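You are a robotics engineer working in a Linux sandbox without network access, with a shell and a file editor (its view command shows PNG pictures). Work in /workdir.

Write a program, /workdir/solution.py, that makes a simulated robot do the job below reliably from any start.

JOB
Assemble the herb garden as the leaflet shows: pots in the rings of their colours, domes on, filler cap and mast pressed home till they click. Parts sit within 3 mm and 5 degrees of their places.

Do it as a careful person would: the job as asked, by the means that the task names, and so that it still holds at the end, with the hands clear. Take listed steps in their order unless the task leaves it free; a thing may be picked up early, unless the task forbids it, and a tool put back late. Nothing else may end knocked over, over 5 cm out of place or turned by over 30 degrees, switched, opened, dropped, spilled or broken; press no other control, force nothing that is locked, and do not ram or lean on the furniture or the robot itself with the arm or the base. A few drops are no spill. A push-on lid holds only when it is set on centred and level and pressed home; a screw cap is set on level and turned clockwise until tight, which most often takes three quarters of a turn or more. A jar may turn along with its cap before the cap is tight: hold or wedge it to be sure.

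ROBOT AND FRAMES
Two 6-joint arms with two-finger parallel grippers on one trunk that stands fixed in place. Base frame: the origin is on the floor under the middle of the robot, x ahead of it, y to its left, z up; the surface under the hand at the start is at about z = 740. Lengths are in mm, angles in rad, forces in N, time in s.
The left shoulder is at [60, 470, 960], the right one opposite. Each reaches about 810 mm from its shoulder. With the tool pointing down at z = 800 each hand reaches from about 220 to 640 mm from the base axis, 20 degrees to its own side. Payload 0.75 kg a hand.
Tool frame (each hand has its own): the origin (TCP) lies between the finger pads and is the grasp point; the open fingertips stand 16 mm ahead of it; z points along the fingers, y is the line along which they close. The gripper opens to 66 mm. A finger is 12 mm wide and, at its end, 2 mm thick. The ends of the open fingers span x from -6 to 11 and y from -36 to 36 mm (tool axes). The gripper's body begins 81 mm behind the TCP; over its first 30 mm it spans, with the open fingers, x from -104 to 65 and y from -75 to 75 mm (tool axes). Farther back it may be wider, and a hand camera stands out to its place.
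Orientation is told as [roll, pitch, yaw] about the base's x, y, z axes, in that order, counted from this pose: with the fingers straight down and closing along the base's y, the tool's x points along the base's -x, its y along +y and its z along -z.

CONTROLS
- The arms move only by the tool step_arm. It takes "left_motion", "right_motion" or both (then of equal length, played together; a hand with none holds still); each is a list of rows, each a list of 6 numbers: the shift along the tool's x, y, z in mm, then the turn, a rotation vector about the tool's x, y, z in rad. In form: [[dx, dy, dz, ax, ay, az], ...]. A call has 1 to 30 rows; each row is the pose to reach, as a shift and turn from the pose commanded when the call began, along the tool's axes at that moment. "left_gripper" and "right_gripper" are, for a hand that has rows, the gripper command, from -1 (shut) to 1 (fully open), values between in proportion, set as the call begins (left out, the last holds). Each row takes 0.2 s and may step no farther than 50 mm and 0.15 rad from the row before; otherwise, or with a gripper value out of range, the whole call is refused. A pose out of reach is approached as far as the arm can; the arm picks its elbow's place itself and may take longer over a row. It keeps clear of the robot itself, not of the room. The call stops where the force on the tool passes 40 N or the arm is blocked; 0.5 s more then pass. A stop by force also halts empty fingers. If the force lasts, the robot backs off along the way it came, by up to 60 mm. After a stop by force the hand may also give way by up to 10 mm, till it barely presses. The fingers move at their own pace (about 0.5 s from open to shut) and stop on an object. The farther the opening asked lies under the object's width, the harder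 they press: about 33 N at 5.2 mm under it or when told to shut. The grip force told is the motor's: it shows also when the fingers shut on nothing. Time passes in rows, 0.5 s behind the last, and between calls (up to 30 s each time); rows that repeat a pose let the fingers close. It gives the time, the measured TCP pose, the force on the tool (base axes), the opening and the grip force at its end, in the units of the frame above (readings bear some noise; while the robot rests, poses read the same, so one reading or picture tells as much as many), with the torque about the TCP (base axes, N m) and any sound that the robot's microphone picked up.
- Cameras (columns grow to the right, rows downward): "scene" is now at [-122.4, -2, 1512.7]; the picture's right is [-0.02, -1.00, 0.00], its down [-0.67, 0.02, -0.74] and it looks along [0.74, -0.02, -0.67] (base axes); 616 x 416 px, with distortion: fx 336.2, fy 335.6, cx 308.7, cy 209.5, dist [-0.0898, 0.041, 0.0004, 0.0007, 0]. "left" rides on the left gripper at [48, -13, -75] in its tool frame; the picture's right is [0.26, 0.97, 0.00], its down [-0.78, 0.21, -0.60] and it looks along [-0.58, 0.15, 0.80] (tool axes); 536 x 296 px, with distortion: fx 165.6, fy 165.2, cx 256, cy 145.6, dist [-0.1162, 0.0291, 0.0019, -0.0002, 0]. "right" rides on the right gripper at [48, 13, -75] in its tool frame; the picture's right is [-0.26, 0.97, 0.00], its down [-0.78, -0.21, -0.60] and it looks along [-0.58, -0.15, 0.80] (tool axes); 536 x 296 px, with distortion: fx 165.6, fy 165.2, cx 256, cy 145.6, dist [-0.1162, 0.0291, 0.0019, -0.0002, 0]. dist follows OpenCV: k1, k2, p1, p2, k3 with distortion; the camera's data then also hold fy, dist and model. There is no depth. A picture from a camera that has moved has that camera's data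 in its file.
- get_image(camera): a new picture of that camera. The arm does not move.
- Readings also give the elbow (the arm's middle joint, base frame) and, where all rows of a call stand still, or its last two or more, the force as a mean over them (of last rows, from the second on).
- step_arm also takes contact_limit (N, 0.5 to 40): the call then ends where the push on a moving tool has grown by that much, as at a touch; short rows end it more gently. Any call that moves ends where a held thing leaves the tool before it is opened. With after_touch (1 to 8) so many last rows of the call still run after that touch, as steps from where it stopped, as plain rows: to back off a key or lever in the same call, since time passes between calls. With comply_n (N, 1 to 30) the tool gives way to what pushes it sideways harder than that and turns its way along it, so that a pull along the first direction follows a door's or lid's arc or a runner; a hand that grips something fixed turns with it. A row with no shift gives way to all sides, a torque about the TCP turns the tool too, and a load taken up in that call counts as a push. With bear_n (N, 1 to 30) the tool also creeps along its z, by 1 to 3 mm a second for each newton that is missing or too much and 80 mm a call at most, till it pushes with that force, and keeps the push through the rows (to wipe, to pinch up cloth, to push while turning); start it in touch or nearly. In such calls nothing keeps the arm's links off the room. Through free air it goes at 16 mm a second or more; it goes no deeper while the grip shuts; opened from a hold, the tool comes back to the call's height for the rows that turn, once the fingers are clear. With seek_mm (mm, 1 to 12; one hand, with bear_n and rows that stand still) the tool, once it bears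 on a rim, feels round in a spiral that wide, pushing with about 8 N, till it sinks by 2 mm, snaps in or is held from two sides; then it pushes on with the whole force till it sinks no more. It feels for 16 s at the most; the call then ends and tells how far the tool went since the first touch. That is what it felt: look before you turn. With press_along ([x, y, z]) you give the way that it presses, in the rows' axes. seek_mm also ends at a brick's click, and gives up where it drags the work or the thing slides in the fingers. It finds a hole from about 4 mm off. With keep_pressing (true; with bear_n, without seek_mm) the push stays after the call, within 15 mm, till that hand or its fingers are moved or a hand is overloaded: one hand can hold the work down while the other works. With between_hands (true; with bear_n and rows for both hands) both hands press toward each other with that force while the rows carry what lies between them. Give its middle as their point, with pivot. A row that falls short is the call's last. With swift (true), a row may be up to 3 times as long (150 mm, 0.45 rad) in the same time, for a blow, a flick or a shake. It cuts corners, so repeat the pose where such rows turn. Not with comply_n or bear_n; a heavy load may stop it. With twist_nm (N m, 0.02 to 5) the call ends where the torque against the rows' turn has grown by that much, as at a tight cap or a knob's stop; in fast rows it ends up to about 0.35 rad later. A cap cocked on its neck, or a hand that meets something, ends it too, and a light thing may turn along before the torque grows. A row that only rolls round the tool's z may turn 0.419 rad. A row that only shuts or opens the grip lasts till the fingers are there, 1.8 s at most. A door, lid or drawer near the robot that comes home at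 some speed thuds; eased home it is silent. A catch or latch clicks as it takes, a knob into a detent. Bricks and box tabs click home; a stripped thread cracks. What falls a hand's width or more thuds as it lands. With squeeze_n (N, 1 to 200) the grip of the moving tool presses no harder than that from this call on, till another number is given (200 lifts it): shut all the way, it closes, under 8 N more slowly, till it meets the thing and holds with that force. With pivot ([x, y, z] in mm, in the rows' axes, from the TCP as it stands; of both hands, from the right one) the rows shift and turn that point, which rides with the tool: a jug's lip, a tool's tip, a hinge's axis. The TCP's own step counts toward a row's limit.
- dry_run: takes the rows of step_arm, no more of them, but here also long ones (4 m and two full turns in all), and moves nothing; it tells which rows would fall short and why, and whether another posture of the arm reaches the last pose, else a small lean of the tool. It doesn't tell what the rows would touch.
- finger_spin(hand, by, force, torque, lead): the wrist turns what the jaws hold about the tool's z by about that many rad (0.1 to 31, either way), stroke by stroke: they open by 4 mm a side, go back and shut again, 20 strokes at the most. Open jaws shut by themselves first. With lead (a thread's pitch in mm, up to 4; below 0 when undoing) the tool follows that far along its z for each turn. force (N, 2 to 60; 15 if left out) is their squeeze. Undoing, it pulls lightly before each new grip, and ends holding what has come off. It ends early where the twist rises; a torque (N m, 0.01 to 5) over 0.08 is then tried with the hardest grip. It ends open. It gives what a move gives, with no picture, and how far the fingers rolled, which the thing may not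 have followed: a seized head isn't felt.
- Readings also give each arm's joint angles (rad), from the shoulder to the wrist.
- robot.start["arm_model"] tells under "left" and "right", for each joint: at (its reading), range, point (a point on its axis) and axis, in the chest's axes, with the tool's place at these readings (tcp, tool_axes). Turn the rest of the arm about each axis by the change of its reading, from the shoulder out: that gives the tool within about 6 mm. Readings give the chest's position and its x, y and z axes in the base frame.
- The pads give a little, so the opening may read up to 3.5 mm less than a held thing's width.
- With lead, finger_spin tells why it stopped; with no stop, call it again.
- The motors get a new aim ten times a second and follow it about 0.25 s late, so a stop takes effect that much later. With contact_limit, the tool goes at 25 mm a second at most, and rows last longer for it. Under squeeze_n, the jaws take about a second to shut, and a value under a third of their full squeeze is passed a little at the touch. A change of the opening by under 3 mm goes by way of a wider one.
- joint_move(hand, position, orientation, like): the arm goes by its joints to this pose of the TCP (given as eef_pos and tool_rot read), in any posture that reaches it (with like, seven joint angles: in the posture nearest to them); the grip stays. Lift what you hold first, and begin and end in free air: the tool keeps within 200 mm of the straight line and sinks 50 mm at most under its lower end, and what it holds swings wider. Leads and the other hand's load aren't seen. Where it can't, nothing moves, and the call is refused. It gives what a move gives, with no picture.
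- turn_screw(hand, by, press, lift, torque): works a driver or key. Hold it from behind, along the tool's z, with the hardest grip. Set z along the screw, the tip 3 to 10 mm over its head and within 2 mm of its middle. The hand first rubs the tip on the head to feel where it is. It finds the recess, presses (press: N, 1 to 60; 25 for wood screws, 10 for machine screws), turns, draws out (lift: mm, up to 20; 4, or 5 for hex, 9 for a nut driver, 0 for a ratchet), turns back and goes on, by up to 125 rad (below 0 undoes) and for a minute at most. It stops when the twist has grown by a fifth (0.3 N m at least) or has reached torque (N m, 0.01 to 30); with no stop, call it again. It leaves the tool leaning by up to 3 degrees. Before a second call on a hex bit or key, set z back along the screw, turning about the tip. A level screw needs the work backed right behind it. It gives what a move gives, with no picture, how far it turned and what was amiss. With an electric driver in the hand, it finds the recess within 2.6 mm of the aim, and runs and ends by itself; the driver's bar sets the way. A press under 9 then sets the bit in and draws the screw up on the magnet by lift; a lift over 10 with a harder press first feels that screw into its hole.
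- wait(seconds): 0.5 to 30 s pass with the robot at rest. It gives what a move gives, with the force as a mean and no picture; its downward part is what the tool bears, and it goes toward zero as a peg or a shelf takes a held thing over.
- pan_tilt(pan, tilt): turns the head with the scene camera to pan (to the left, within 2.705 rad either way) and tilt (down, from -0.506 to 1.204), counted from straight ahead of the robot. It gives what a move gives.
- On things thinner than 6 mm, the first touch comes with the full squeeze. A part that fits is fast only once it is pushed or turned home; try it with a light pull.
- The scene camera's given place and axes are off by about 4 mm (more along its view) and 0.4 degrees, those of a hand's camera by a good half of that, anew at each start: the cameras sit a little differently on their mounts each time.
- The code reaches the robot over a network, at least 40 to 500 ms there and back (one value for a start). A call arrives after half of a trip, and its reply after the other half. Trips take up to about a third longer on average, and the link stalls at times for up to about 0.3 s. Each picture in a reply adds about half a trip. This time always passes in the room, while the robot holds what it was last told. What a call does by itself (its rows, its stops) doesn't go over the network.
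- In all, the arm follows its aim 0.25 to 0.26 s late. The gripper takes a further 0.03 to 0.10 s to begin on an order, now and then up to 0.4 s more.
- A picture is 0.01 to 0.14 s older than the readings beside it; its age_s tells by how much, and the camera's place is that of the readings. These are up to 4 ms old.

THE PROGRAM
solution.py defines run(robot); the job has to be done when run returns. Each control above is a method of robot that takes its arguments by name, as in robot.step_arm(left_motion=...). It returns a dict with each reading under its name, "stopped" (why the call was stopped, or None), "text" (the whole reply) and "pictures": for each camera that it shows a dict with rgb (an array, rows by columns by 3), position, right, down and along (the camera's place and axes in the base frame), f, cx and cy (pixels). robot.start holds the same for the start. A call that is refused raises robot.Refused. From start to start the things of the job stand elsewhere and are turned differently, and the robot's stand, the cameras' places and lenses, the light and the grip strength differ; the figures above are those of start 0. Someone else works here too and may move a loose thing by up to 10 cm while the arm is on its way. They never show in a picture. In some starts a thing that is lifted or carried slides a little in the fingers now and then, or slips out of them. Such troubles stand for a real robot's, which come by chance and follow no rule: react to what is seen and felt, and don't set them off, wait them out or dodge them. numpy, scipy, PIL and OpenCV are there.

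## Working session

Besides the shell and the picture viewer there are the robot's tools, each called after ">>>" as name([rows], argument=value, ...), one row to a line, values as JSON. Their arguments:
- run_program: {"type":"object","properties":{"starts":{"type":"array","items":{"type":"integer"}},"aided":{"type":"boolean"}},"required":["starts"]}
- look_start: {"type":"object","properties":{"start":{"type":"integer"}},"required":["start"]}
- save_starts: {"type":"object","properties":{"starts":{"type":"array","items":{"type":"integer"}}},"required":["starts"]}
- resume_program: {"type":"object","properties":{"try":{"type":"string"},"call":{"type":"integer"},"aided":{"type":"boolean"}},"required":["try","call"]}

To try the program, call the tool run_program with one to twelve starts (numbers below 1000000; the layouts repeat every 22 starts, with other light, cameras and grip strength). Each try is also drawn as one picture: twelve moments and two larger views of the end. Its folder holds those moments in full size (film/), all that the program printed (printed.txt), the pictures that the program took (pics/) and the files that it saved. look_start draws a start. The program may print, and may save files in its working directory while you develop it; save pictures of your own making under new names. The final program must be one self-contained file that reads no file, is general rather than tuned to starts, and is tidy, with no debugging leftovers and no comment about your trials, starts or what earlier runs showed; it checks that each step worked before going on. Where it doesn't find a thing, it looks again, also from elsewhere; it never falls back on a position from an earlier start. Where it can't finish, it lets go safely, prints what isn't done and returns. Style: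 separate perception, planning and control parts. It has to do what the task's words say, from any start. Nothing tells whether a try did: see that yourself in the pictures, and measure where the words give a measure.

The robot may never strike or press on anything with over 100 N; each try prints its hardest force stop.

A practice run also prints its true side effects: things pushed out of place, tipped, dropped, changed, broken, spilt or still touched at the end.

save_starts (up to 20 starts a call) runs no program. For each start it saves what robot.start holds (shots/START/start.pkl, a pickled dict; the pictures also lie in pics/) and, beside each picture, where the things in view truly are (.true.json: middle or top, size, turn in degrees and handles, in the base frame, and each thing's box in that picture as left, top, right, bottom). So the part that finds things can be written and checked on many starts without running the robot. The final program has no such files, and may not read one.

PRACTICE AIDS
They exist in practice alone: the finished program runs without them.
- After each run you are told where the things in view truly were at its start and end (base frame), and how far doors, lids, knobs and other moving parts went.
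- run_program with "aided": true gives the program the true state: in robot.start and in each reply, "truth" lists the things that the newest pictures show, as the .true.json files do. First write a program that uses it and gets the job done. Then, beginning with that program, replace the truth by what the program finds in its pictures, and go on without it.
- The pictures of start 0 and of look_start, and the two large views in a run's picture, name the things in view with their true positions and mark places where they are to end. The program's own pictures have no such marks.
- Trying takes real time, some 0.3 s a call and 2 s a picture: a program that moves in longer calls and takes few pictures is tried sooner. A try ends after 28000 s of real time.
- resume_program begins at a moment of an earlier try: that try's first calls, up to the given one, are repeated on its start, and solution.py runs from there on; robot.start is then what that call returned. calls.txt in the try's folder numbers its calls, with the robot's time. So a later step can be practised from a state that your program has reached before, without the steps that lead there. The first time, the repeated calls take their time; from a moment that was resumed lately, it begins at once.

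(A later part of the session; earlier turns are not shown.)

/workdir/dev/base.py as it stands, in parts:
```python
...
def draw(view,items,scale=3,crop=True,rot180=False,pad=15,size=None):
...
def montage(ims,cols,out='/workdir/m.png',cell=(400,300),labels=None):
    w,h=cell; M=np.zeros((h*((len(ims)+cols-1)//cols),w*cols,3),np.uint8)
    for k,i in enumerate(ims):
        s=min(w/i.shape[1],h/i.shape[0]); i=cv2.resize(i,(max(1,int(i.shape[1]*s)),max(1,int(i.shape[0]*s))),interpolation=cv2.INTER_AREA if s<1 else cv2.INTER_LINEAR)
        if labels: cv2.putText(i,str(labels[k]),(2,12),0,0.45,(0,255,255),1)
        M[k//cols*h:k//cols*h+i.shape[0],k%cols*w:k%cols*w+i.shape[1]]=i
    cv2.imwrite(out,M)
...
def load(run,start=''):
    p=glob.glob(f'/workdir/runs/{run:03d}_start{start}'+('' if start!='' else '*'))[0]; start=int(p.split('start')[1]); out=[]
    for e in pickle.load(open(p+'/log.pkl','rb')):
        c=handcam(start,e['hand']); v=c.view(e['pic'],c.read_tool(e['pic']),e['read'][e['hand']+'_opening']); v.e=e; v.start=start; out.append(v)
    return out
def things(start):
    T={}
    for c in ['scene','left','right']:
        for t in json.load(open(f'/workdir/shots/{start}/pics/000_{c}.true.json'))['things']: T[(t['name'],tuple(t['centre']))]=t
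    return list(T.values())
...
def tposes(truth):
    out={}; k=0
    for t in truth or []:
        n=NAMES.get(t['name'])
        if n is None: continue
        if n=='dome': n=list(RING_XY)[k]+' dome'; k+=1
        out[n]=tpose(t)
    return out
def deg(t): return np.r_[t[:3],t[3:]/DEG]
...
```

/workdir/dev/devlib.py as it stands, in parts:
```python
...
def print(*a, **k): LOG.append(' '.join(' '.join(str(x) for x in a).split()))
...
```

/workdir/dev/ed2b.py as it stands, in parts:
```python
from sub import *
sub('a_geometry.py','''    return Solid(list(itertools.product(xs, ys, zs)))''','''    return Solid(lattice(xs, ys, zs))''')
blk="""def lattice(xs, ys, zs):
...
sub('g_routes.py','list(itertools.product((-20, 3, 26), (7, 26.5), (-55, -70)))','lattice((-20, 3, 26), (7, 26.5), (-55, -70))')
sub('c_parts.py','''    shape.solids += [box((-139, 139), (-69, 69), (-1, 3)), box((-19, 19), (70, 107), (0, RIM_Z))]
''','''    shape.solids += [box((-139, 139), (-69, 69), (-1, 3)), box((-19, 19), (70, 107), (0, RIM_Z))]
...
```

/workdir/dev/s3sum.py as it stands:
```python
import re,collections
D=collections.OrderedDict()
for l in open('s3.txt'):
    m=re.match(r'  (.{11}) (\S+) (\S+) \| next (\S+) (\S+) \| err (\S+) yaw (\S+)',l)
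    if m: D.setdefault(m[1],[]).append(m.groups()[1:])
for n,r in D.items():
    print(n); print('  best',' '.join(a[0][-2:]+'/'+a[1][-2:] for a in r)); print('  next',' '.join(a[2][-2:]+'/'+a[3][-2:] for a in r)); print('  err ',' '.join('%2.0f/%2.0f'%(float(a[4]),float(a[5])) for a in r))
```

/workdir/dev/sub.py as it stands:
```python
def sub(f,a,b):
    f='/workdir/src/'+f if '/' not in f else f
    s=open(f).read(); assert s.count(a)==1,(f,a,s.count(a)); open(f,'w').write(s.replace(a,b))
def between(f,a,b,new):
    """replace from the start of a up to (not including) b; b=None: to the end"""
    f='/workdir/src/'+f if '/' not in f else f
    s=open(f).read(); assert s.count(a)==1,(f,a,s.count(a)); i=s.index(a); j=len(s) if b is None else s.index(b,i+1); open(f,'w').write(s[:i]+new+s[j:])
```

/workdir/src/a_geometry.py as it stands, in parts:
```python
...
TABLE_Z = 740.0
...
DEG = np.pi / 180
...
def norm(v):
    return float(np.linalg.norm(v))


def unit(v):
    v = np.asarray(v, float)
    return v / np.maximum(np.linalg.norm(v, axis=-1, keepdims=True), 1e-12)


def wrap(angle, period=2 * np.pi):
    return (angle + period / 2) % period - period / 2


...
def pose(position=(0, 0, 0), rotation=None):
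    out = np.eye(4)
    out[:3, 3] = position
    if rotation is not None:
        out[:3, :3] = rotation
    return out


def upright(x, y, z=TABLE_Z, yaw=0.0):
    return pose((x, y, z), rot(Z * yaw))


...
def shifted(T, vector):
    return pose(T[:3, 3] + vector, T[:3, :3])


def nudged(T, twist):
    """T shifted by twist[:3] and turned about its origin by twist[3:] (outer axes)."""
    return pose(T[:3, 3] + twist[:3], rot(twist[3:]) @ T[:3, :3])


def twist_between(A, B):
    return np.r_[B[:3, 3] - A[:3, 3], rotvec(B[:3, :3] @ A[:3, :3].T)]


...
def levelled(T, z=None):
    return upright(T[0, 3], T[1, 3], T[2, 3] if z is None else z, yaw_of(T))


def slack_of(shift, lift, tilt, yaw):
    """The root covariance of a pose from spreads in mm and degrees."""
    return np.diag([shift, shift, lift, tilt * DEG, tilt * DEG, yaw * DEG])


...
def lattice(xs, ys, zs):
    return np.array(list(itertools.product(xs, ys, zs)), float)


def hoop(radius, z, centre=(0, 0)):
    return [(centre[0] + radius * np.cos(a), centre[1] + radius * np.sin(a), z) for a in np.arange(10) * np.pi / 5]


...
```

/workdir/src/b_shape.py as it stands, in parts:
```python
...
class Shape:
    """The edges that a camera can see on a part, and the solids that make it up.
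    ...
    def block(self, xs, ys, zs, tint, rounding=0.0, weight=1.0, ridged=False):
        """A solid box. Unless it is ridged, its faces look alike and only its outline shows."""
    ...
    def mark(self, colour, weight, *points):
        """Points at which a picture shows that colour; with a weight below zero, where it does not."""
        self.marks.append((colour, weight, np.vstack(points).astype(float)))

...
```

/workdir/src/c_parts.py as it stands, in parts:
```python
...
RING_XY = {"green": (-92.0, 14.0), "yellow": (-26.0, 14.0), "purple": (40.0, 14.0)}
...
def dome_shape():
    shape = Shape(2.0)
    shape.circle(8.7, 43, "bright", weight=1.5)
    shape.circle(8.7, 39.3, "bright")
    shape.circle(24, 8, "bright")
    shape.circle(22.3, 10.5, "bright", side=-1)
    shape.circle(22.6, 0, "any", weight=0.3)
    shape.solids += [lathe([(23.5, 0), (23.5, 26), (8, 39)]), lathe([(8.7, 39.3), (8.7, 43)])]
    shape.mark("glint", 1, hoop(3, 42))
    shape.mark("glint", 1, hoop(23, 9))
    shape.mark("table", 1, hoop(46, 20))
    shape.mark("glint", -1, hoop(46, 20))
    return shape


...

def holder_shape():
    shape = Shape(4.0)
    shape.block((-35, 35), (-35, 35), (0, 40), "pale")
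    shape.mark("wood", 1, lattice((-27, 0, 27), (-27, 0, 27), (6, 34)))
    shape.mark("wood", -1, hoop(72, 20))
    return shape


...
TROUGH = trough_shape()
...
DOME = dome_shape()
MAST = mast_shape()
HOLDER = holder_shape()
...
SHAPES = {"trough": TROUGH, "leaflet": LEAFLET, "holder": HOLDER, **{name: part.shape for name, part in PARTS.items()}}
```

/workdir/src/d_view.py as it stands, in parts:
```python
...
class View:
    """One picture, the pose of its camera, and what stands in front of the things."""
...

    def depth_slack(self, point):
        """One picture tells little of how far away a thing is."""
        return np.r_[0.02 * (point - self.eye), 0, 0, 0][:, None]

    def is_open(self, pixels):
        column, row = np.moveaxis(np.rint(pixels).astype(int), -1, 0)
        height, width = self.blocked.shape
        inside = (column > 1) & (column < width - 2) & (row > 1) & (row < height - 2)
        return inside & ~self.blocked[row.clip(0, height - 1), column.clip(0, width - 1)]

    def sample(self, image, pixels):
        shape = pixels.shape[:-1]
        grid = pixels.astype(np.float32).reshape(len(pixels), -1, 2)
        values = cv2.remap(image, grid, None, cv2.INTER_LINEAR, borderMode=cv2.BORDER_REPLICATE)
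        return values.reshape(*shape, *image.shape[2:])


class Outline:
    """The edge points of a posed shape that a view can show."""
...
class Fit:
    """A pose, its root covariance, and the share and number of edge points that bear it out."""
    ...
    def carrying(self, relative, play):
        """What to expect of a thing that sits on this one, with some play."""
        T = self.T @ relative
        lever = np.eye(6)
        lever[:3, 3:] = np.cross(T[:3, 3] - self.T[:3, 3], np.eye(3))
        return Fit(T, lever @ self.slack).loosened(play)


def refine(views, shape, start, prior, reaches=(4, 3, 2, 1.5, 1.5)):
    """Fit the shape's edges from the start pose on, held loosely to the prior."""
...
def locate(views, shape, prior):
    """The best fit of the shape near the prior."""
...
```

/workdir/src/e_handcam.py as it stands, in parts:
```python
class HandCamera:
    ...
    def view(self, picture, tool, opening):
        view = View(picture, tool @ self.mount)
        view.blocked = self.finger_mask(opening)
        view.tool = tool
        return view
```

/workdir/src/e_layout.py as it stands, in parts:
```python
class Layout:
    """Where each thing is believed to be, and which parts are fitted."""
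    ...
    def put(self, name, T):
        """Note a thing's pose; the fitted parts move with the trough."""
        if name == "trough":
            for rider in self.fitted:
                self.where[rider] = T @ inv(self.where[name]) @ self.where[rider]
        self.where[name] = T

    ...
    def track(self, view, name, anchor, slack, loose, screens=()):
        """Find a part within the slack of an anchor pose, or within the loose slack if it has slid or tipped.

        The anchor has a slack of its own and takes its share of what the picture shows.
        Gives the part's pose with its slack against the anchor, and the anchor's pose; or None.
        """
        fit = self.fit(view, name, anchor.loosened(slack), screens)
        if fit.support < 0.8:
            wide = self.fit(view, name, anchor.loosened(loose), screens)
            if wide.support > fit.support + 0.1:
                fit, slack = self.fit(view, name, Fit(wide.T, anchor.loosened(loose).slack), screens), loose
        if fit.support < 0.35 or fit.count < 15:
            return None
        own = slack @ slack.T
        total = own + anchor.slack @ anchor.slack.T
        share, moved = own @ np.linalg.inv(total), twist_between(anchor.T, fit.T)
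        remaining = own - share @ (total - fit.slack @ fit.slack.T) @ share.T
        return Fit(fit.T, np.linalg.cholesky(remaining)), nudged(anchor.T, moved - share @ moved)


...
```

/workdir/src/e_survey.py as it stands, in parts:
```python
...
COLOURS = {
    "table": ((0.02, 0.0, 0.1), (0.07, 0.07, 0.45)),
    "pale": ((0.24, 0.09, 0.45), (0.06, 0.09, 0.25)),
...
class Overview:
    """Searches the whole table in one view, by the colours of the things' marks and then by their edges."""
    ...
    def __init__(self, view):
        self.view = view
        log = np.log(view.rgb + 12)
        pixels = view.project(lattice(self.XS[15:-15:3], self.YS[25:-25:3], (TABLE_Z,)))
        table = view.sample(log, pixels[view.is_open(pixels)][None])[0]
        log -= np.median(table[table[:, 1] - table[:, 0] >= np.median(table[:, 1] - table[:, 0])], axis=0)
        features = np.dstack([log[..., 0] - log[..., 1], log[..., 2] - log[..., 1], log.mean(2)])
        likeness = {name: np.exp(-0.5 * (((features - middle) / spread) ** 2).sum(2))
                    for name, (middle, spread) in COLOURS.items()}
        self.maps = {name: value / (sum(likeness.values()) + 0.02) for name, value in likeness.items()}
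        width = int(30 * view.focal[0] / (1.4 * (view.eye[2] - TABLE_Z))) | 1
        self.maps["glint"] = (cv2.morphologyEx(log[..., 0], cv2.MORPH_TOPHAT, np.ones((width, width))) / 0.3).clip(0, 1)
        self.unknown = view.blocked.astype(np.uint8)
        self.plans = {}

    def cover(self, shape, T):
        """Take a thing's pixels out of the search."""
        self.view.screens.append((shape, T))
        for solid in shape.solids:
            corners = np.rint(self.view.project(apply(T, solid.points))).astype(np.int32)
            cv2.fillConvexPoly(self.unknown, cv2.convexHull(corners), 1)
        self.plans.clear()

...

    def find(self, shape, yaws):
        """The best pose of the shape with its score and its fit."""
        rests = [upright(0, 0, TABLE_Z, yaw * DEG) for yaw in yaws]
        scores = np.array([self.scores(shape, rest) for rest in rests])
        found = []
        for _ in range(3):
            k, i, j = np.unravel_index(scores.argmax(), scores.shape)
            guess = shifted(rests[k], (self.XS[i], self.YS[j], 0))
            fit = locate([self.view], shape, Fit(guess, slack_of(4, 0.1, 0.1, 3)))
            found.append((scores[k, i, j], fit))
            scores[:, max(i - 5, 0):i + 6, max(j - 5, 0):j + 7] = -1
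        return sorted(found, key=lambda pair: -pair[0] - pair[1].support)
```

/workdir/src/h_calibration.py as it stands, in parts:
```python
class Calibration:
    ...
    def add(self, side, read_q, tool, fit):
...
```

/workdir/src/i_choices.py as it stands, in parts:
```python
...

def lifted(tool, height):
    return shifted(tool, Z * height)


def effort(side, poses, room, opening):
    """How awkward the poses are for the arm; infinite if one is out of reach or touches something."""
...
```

View /workdir/m.png

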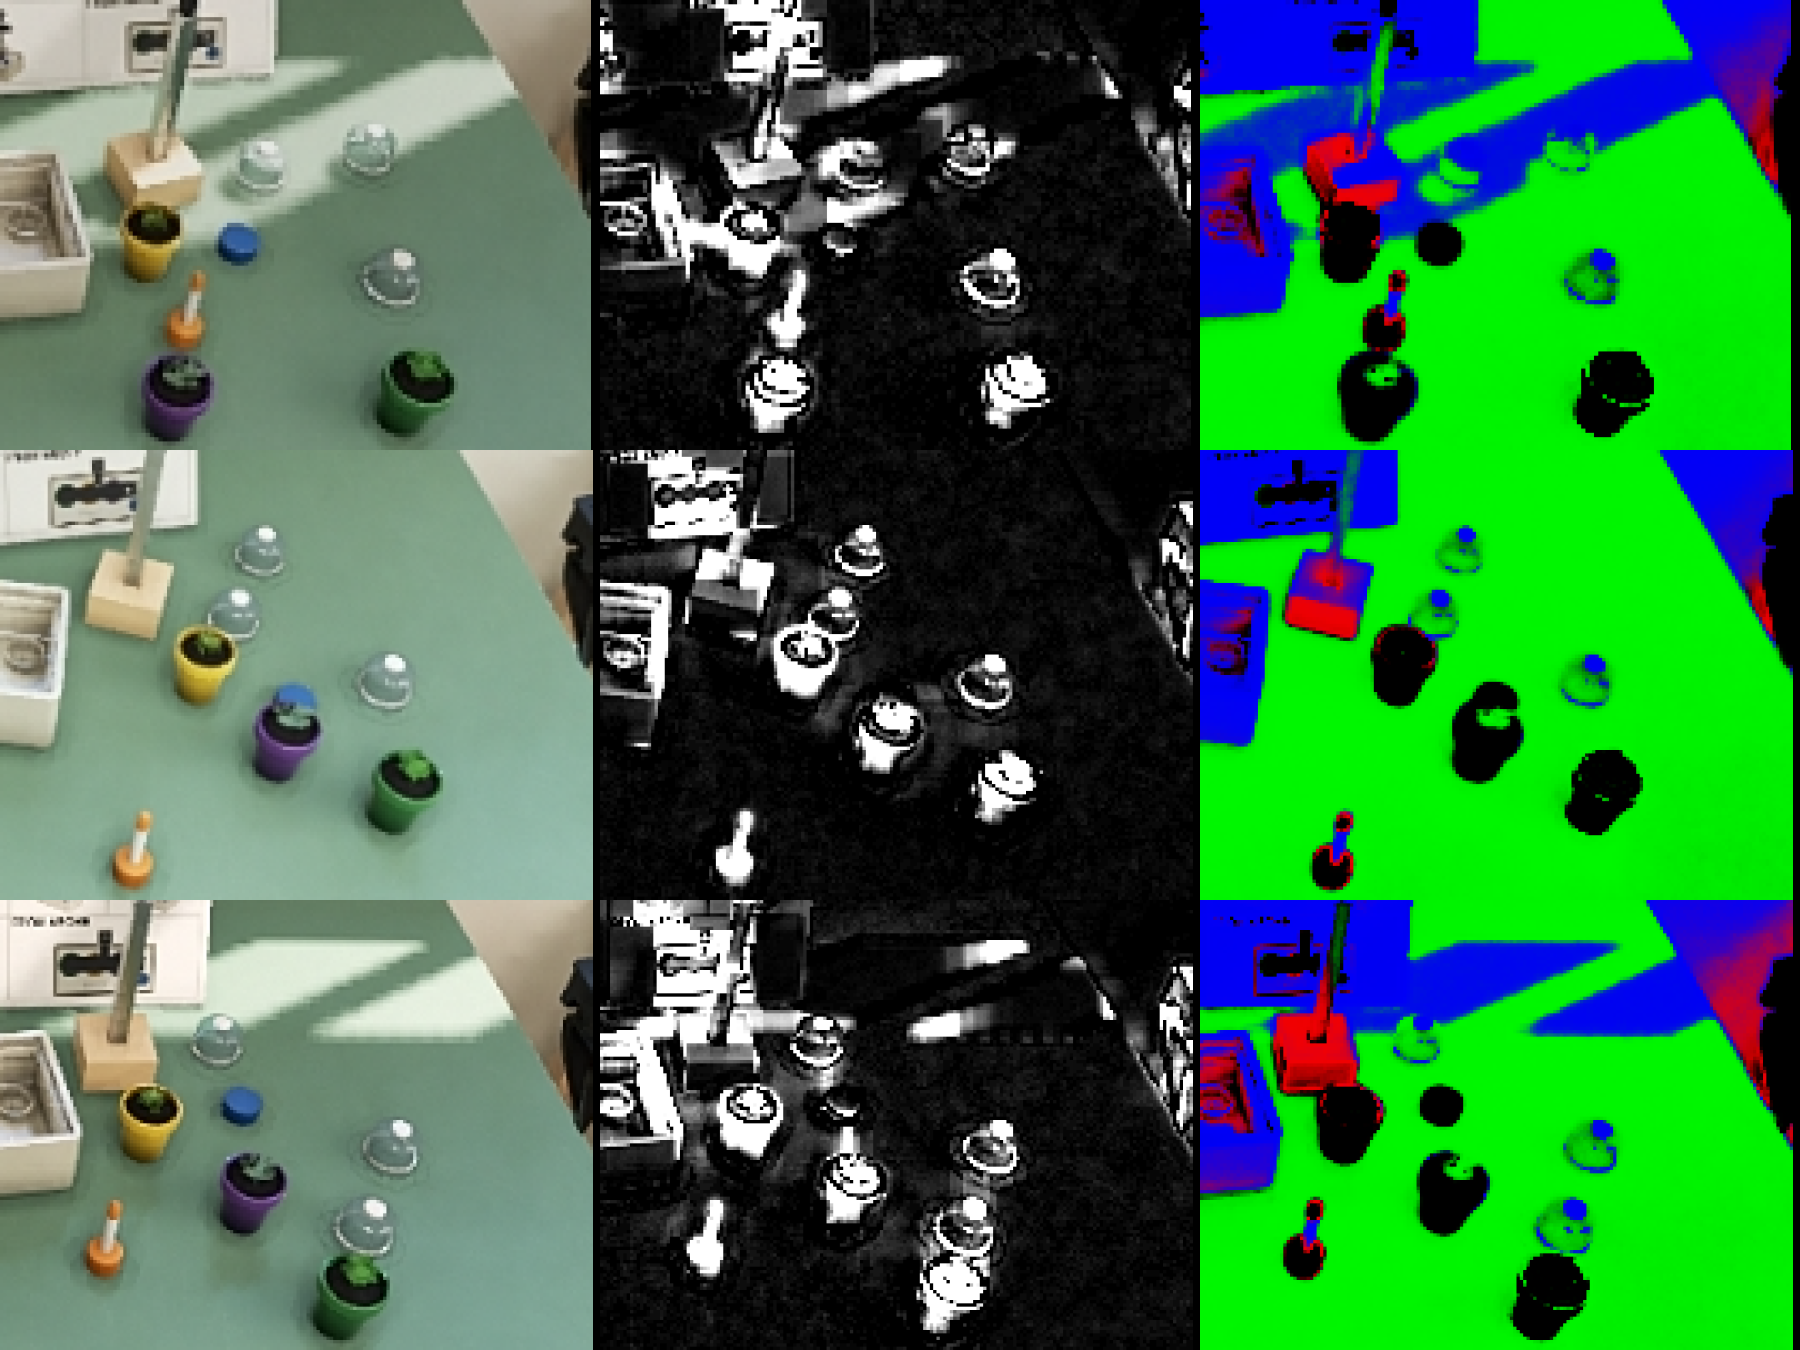

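```bash
cd /workdir/dev; cat > ed3.py <<'EOF'
from sub import *
sub('c_parts.py','''    shape.mark("table", 1, hoop(46, 20))
    shape.mark("glint", -1, hoop(46, 20))
''','''    shape.mark("glint", -1, hoop(31, 9))
    shape.mark("table", 0.5, hoop(46, 20))
''')
sub('c_parts.py','''    shape.mark("wood", 1, lattice((-27, 0, 27), (-27, 0, 27), (6, 34)))
    shape.mark("wood", -1, hoop(72, 20))
''','''    shape.mark("wood", 1, hoop(28, 6))
    shape.mark("table", -1, lattice((-29, 0, 29), (-29, 29), (4, 38)))
    shape.mark("table", 1, hoop(66, 20))
    shape.mark("wood", -1, hoop(66, 20))
''')
sub('c_parts.py','''def holder_shape():
    shape = Shape(4.0)
    shape.block((-35, 35), (-35, 35), (0, 40), "pale")
''','''def holder_shape():
    shape = Shape(4.0)
    shape.block((-35, 35), (-35, 35), (0, 40), "pale")
''')
between('e_survey.py','    "table": (','    "pale"','''    "table": ((0.0, 0.0, 0.0), (0.07, 0.07, 0.35)),
    "sunlit": ((0.08, 0.02, 0.45), (0.06, 0.07, 0.25)),
''')
between('e_survey.py','        table = view.sample','        features =','''        log -= np.median(view.sample(log, pixels[view.is_open(pixels)][None])[0], axis=0)
''')
sub('e_survey.py','''        width = int(''','''        self.maps["table"] += self.maps["sunlit"]
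        width = int(''')
sub('e_survey.py','for _ in range(3):','for _ in range(6 if shape is DOME or shape is HOLDER else 2):')
EOF
python ed3.py; python s3.py > s3.txt; python s3sum.py | grep -A3 -E "^(trough|holder|leaflet|green dome|yellow dome|purple dome|deck)"
```

```text
trough     
  best 85/85 91/85 91/84 79/85 88/80 85/78 80/73 92/84 89/86 89/79 89/85 86/79 90/81 75/67 92/78 86/81 81/87
  next 73/56 78/26 77/25 72/28 74/27 74/30 71/45 75/29 76/53 74/23 77/25 78/29 75/50 68/44 78/27 72/28 68/26
  err   0/ 1  0/ 0  0/-0  0/-0  0/ 0  0/ 1  0/-0  0/ 0  0/ 0  0/-0  0/-0  0/ 0  0/ 0  0/-0  0/ 1  0/-0  0/ 0
deck       
  best 93/94 95/95 92/91 95/85 89/90 90/90 95/89 93/90 96/92 93/92 94/92 91/93 96/87 94/87 93/85 95/92 95/93
  next 72/37 72/37 71/34 73/34 69/37 71/39 75/33 75/37 74/34 71/36 72/31 75/32 73/31 73/36 74/34 74/32 72/33
  err   2/ 0  3/-1  5/-1  5/ 0  2/-0  1/-0  7/-0  2/ 1  4/ 0  4/-0  1/-0  3/-0  4/ 0  4/ 0  4/ 0  4/-0  1/ 1
--
holder     
  best 67/99 62/80 59/76 62/54 44/56 63/77 53/43 72/80 48/79 54/42 71/37 56/88 73/95 49/78 70/50 67/45 53/65
  next 28/47 47/30 28/41 60/33 33/29 32/22 28/53 53/15 60/31 30/38 39/28 39/34 51/41 29/53 28/88 49/47 59/18
  err   5/ 1  4/ 1  3/ 3  2/11  4/ 9  7/14  5/-15  6/ 1  5/-10  6/-34 16/20  5/-4  3/-1  4/ 1 13/23 14/17  2/ 7
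--
leaflet    
  best 78/70 87/72 87/72 81/91 85/69 81/69 77/67 85/78 84/66 83/93 86/72 87/71 85/88 72/34 92/00 82/73 79/72
  next 78/25 83/40 79/38 74/40 77/41 76/37 75/31 81/39 78/34 79/51 80/39 79/41 77/43 72/20 82/43 75/24 75/37
  err  10/ 0  7/ 0  9/ 0 11/ 0  3/ 0  8/ 0  3/ 0  7/ 0  7/ 0  8/ 0  9/ 0  4/ 0  9/ 0  6/ 0  9/ 0  8/ 0  6/ 0
green dome 
  best 74/98 80/97 80/95 83/98 75/96 83/96 80/99 77/98 80/00 79/95 81/94 74/96 80/93 80/94 73/91 77/95 75/99
  next 76/94 78/97 77/97 73/98 73/97 58/84 75/96 77/98 80/97 72/96 78/96 73/92 75/97 79/93 70/89 78/93 75/96
  err   4/ 0  3/ 0  2/ 0  4/ 0  0/ 0  4/ 0  3/ 0  5/ 0  4/ 0  3/ 0  4/ 0  3/ 0  6/ 0  4/ 0  4/ 0  1/ 0  3/ 0
yellow dome
  best 76/94 78/97 77/97 73/98 73/97 58/84 75/96 77/98 80/97 72/96 78/96 73/92 75/97 79/93 70/89 78/93 75/96
  next 69/96 76/95 72/92 74/97 73/96 60/79 74/94 73/93 78/93 73/94 77/96 69/88 72/94 70/99 71/88 74/97 72/97
  err   4/ 0  4/ 0  1/ 0  4/ 0  2/ 0  6/ 0  4/ 0  4/ 0  3/ 0  3/ 0  4/ 0  4/ 0  4/ 0  5/ 0  5/ 0  2/ 0  3/ 0
purple dome
  best 69/96 76/95 72/92 74/97 72/96 60/79 74/94 73/93 78/93 73/94 77/96 69/88 72/94 70/99 71/88 74/97 72/97
  next 40/52 53/33 48/65 69/48 42/48 63/24 49/56 47/55 49/52 50/40 49/35 46/51 50/57 48/67 42/63 55/26 54/35
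  err   4/ 0  3/ 0  2/ 0  4/ 0  1/ 0  6/ 0  3/ 0  4/ 0  3/ 0  3/ 0  4/ 0  3/ 0  4/ 0  4/ 0  4/ 0  2/ 0  2/ 0
```

```bash
cd /workdir/dev; cat > s5.py <<'EOF'
from base import *
S=pickle.load(open('scenes.pkl','rb')); done=set(); ims=[];lab=[]
for s in S:
    k=s['run'][4:]
    if not(s['first'] and s['tag']=='') or k in done: continue
    done.add(k); v=View(s['pic']); W=tposes(s['truth'])
    d=locate([v],TROUGH,Fit(W['trough'],slack_of(8,0.1,0.1,1))).T[:3,3]-W['trough'][:3,3]
    T=shifted(levelled(W['mast'],740),d); v.screens=[(SHAPES[n],shifted(W[n],d)) for n in ('yellow pot','trough')]
    f=locate([v],HOLDER,Fit(T,slack_of(3,0.1,0.1,3))); v.screens.append((HOLDER,f.T)); m=locate([v],MAST,f.carrying(pose(8*Z),slack_of(1,0.1,0.7,1)))
    ims.append(draw(v,[(HOLDER,f.T)],scale=8,pad=6)); lab.append('%s %.2f %.2f'%(k,f.support,m.support)); print(k,deg(twist_between(T,f.T)),deg(twist_between(T,m.T)))
montage(ims,6,cell=(280,280),labels=lab)
EOF
python s5.py
```

```text
start10 [ 4.39 -0.15  0.    0.    0.    0.45] [ 3.79  0.09  8.   -0.15 -0.29  0.47]
start13 [ 1.28 -2.71  0.    0.    0.   -0.77] [ 1.93 -2.98  8.01  0.2   0.2  -0.5 ]
start5 [ 1.2  -0.19  0.   -0.    0.   -0.37] [ 1.9  -0.63  8.01  0.17  0.27 -0.25]
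start1 [ 0.81  1.98 -0.   -0.    0.   -1.04] [ 1.14  1.33  8.    0.17  0.19 -1.07]
start14 [ 1.14 -0.54  0.    0.    0.   -0.93] [ 0.89  0.01  8.   -0.14 -0.12 -1.17]
start15 [ 2.28 -0.18  0.    0.    0.    0.45] [3.06 0.02 8.   0.01 0.15 0.32]
start2 [-0.44 -1.01 -0.    0.   -0.   -0.58] [ 0.36 -1.27  8.    0.26  0.21 -0.98]
start21 [ 2.56  0.89  0.   -0.    0.   -0.5 ] [ 3.81  0.54  8.01  0.1   0.33 -0.25]
start7 [ 0.56 -0.91  0.   -0.    0.   -0.72] [ 2.2  -1.17  8.01  0.24  0.37 -1.07]
start11 [ 1.    1.23  0.   -0.    0.   -0.08] [ 1.26  1.6   8.   -0.08  0.05 -0.5 ]
start12 [ 2.88 -2.24  0.    0.    0.   -0.5 ] [ 2.99 -2.07  8.   -0.17  0.06 -0.25]
start17 [ 1.59 -3.4   0.    0.    0.   -0.06] [ 1.78 -2.94  8.   -0.05  0.02  0.05]
start3 [ 0.57  1.9  -0.   -0.    0.   -0.52] [ 0.57  2.13  8.    0.02 -0.04 -1.09]
start4 [ 1.9   0.86  0.   -0.    0.    0.15] [ 1.71  1.85  8.   -0.31 -0.08 -0.46]
start6 [ 0.42  2.45 -0.   -0.    0.    0.  ] [ 0.23  2.69  8.   -0.25 -0.01  0.38]
start8 [ 1.05  0.31  0.   -0.    0.   -0.57] [ 1.07  0.35  8.    0.07 -0.03 -0.72]
start9 [ 2.21 -0.03  0.    0.    0.   -0.75] [ 2.52 -0.05  8.    0.01  0.08 -0.48]
```

View /workdir/m.png

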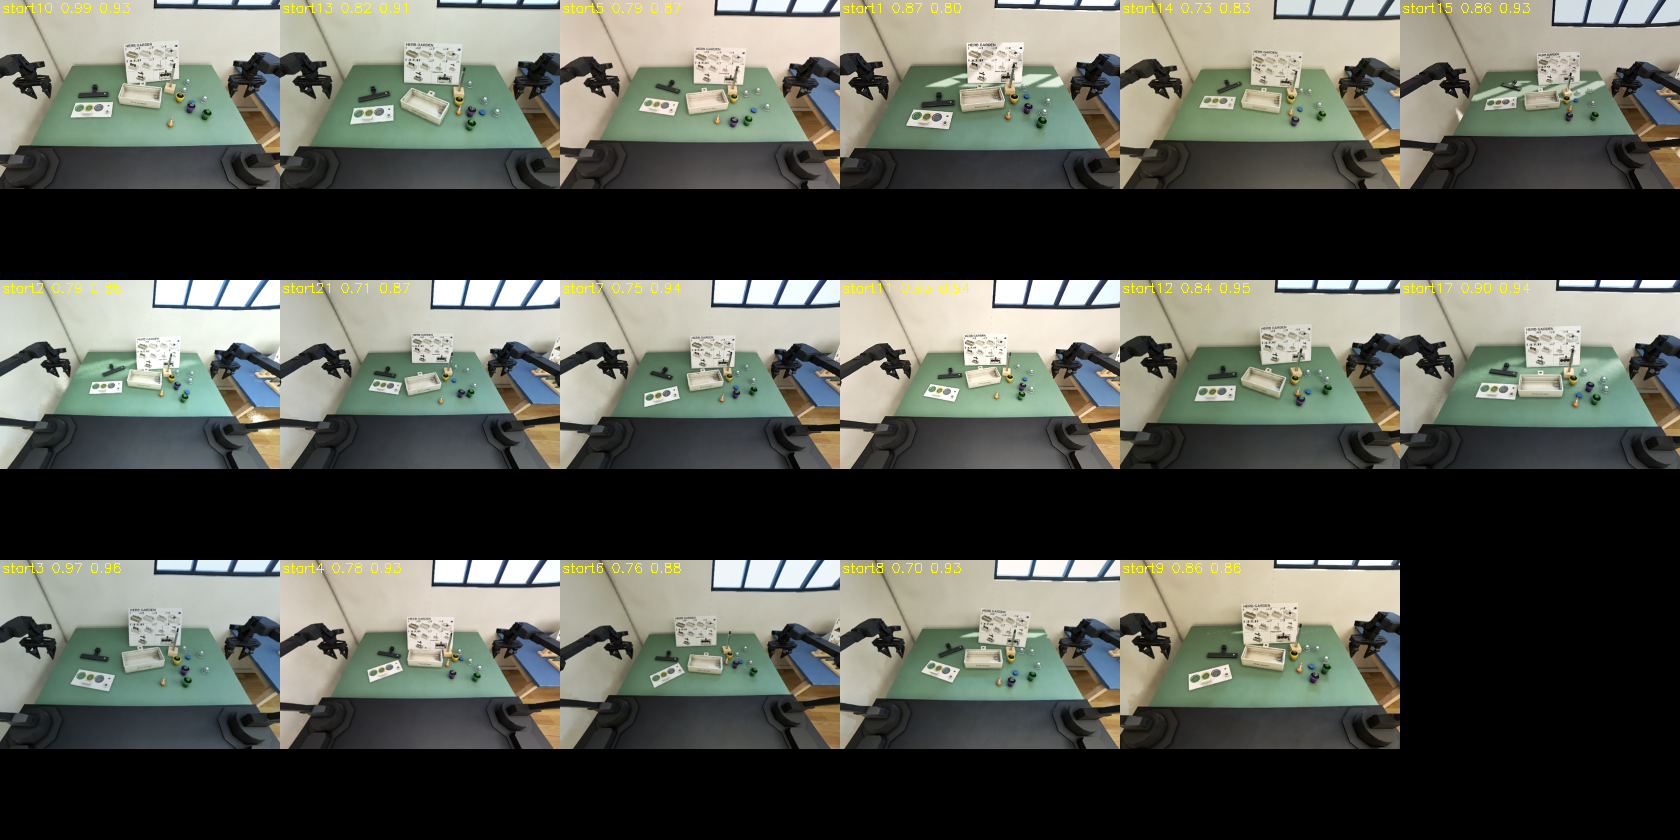

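```bash
cd /workdir/dev; cat > ed4.py <<'EOF'
from sub import *
between('e_survey.py','    def find(',None,'''    def find(self, shape, yaws, least):
        """The likeliest pose of the shape whose edges have at least that support, or None."""
        rests = [upright(0, 0, TABLE_Z, yaw * DEG) for yaw in yaws]
        scores = np.array([self.scores(shape, rest) for rest in rests])
        best, most = None, 0.0
        for _ in range(12):
            k, i, j = np.unravel_index(scores.argmax(), scores.shape)
            if scores[k, i, j] < max(0.4, most - 0.95):
                break
            guess = shifted(rests[k], (self.XS[i], self.YS[j], 0))
            fit = locate([self.view], shape, Fit(guess, slack_of(6, 0.1, 0.1, 5)))
            if fit.support > least and fit.count > 15 and scores[k, i, j] + fit.support > most:
                best, most = levelled(fit.T, TABLE_Z), scores[k, i, j] + fit.support
            scores[np.abs(np.subtract(yaws, yaws[k])) < 13, max(i - 4, 0):i + 5, max(j - 4, 0):j + 5] = -1
        return best


# The things that stand on the table, the plainest first: their possible yaws, and the support that they need.
SEARCHES = {
    "trough": (range(-150, -29, 5), 0.55),
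    "deck": (range(0, 360, 6), 0.6),
    **{colour + " pot": ((0,), 0.55) for colour in RING_XY},
    "float": ((0,), 0.6),
    "cap": ((0,), 0.65),
    "holder": (range(0, 90, 15), 0.62),
    "lamp": (range(0, 360, 6), 0.6),
    "leaflet": (range(-130, -49, 5), 0.3),
    **{colour + " dome": ((0,), 0.72) for colour in RING_XY},
}


def strike_moved(layout, view, screens):
    """The things on the table that the view should show at their noted places and does not."""
    moved = []
    for name, T in layout.where.items():
        if T[2, 3] < TABLE_Z + 9 and name != "leaflet":
            fit = layout.fit(view, name, Fit(T, slack_of(3, 0.1, 0.1, 1)), screens)
            shift = twist_between(T, fit.T)
            in_sight = len(Outline(view, SHAPES[name], T)) > 30
            if in_sight and (fit.support < 0.5 or norm(shift[:3]) + 100 * norm(shift[3:]) > 14):
                moved.append(name)
    return moved


def search(layout, view, names, screens):
    """Look for the named things all over the table; gives those that the view does not show."""
    view.screens = []
    overview, missing = Overview(view), []
    for shape, T in screens + layout.things(*names, *(layout.fitted if "trough" in names else [])):
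        overview.cover(shape, T)
    for name in (name for name in SEARCHES if name in names):
        T = overview.find(SHAPES[name], *SEARCHES[name])
        if T is None:
            missing.append(name)
            continue
        layout.put(name, T)
        for thing in [name] + (layout.fitted if name == "trough" else []):
            overview.cover(SHAPES[thing], layout.where[thing])
    if "mast" in names:
        standing = "holder" in layout.where and layout.fit(
            view, "mast", Fit(lifted(layout.where["holder"], 8), slack_of(3, 0.1, 0.7, 1)), screens)
        if standing and standing.support > 0.65:
            layout.put("mast", levelled(standing.T, TABLE_Z + 8))
        else:
            missing.append("mast")
    return missing
''')
sub('e_layout.py','''        if name == "trough":
            for rider in self.fitted:''','''        if name == "trough":
            for rider in self.fitted:''')
sub('e_layout.py','''            if wide.support > fit.support + 0.1:''','''            if wide.support > fit.support + 0.1 and wide.count > 1.15 * fit.count:''')
sub('i_choices.py','''def lifted(tool, height):
    return shifted(tool, Z * height)


''','')
sub('a_geometry.py','''def nudged(''','''def lifted(T, height):
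    return shifted(T, Z * height)


def nudged(''')
between('d_view.py','    def depth_slack(','    def is_open(','''    def sight_slack(self, point):
        """One picture tells well whether two things line up sideways, less well in height, and poorly in depth."""
        sight = point - self.eye
        return np.c_[np.r_[0.1 * sight, 0, 0, 0], np.r_[1.5 * unit(np.cross(np.cross(sight, Z), sight)), 0, 0, 0]]

''')
EOF
python ed4.py
cat > s6.py <<'EOF'
from base import *
import time
S=pickle.load(open('scenes.pkl','rb')); done=set()
for s in S:
    k=s['run'][4:]
    if not(s['first'] and s['tag']=='') or k in done: continue
    done.add(k); t0=time.time(); v=View(s['pic']); W=tposes(s['truth']); W['holder']=W['mast']; L=Layout()
    miss=search(L,v,list(SHAPES),[]); t1=time.time(); line=''
    d=(L.where['trough']-W['trough'])[:3,3]
    for n,T in L.where.items():
        if n=='leaflet': continue
        R=min((W[m] for m in W if 'dome' in m),key=lambda R:norm(T-R)) if 'dome' in n else W[n]
        e=deg(twist_between(R,T)); y=wrap(e[5],90) if n in('trough','deck','lamp','mast','holder') else 0
        if norm((e[:3]-d)[:2])>6.5 or abs(y)>2.5: line+=' %s %.0f/%.0f'%(n,norm((e[:3]-d)[:2]),y)
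    print(k,'missing',miss,line,'| moved',strike_moved(L,v,[]),'%.1f %.1f'%(t1-t0,time.time()-t1))
EOF
python s6.py
```

```text
start10 missing []  | moved [] 8.0 2.8
start13 missing []  | moved [] 9.2 2.9
start5 missing []  | moved [] 8.4 2.9
start1 missing []  | moved [] 7.9 2.8
start14 missing []  holder 5/-3 mast 3/-3 | moved [] 9.2 2.9
start15 missing []  | moved [] 14.9 3.0
start2 missing []  deck 7/-0 | moved [] 11.1 2.9
start21 missing []  | moved [] 8.8 2.9
start7 missing []  holder 4/-7 mast 5/-7 | moved [] 9.0 2.9
start11 missing []  | moved [] 7.7 3.1
start12 missing []  | moved [] 9.4 3.7
start17 missing []  | moved [] 12.6 4.4
start3 missing []  | moved [] 8.0 3.6
start4 missing []  | moved [] 13.6 4.2
start6 missing []  holder 6/6 mast 4/6 | moved [] 10.6 4.1
start8 missing []  | moved [] 10.9 3.8
start9 missing []  | moved [] 11.6 3.6
```

```bash
cd /workdir/dev; cat > ed5.py <<'EOF'
from sub import *
sub('e_survey.py','''            fit = layout.fit(view, name, Fit(T, slack_of(3, 0.1, 0.1, 1)), screens)
''','''            view.screens = layout.things(name) + screens
            fit = refine([view], SHAPES[name], T, Fit(T, slack_of(4, 0.1, 0.1, 2)), (3, 2, 1.5))
''')
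sub('e_survey.py','"holder": (range(0, 90, 15), 0.62)','"holder": (range(0, 90, 10), 0.62)')
sub('e_survey.py','yaws[k])) < 13,','yaws[k])) < 9,')
sub('e_survey.py','for _ in range(12):','for _ in range(14):')
EOF
python ed5.py; python s6.py
```

```text
start10 missing []  | moved [] 9.6 1.1
start13 missing []  | moved [] 12.6 0.8
start5 missing []  | moved [] 10.9 0.8
start1 missing []  | moved [] 7.6 0.8
start14 missing []  holder 5/-3 mast 3/-3 | moved [] 10.0 1.0
start15 missing []  holder 6/3 mast 5/3 | moved [] 20.5 0.9
start2 missing []  deck 7/-0 holder 2/-6 mast 2/-6 | moved [] 14.5 0.8
start21 missing []  holder 6/7 mast 6/6 | moved [] 9.9 0.9
start7 missing []  holder 4/-4 mast 5/-4 | moved [] 11.7 0.9
start11 missing []  | moved [] 8.1 1.0
start12 missing []  | moved [] 10.2 0.8
start17 missing []  | moved [] 11.8 0.8
start3 missing []  | moved [] 8.5 0.9
start4 missing []  | moved [] 14.0 0.8
start6 missing []  holder 7/11 mast 5/11 | moved [] 9.6 0.8
start8 missing []  | moved [] 12.5 0.8
start9 missing []  | moved [] 12.3 0.8
```

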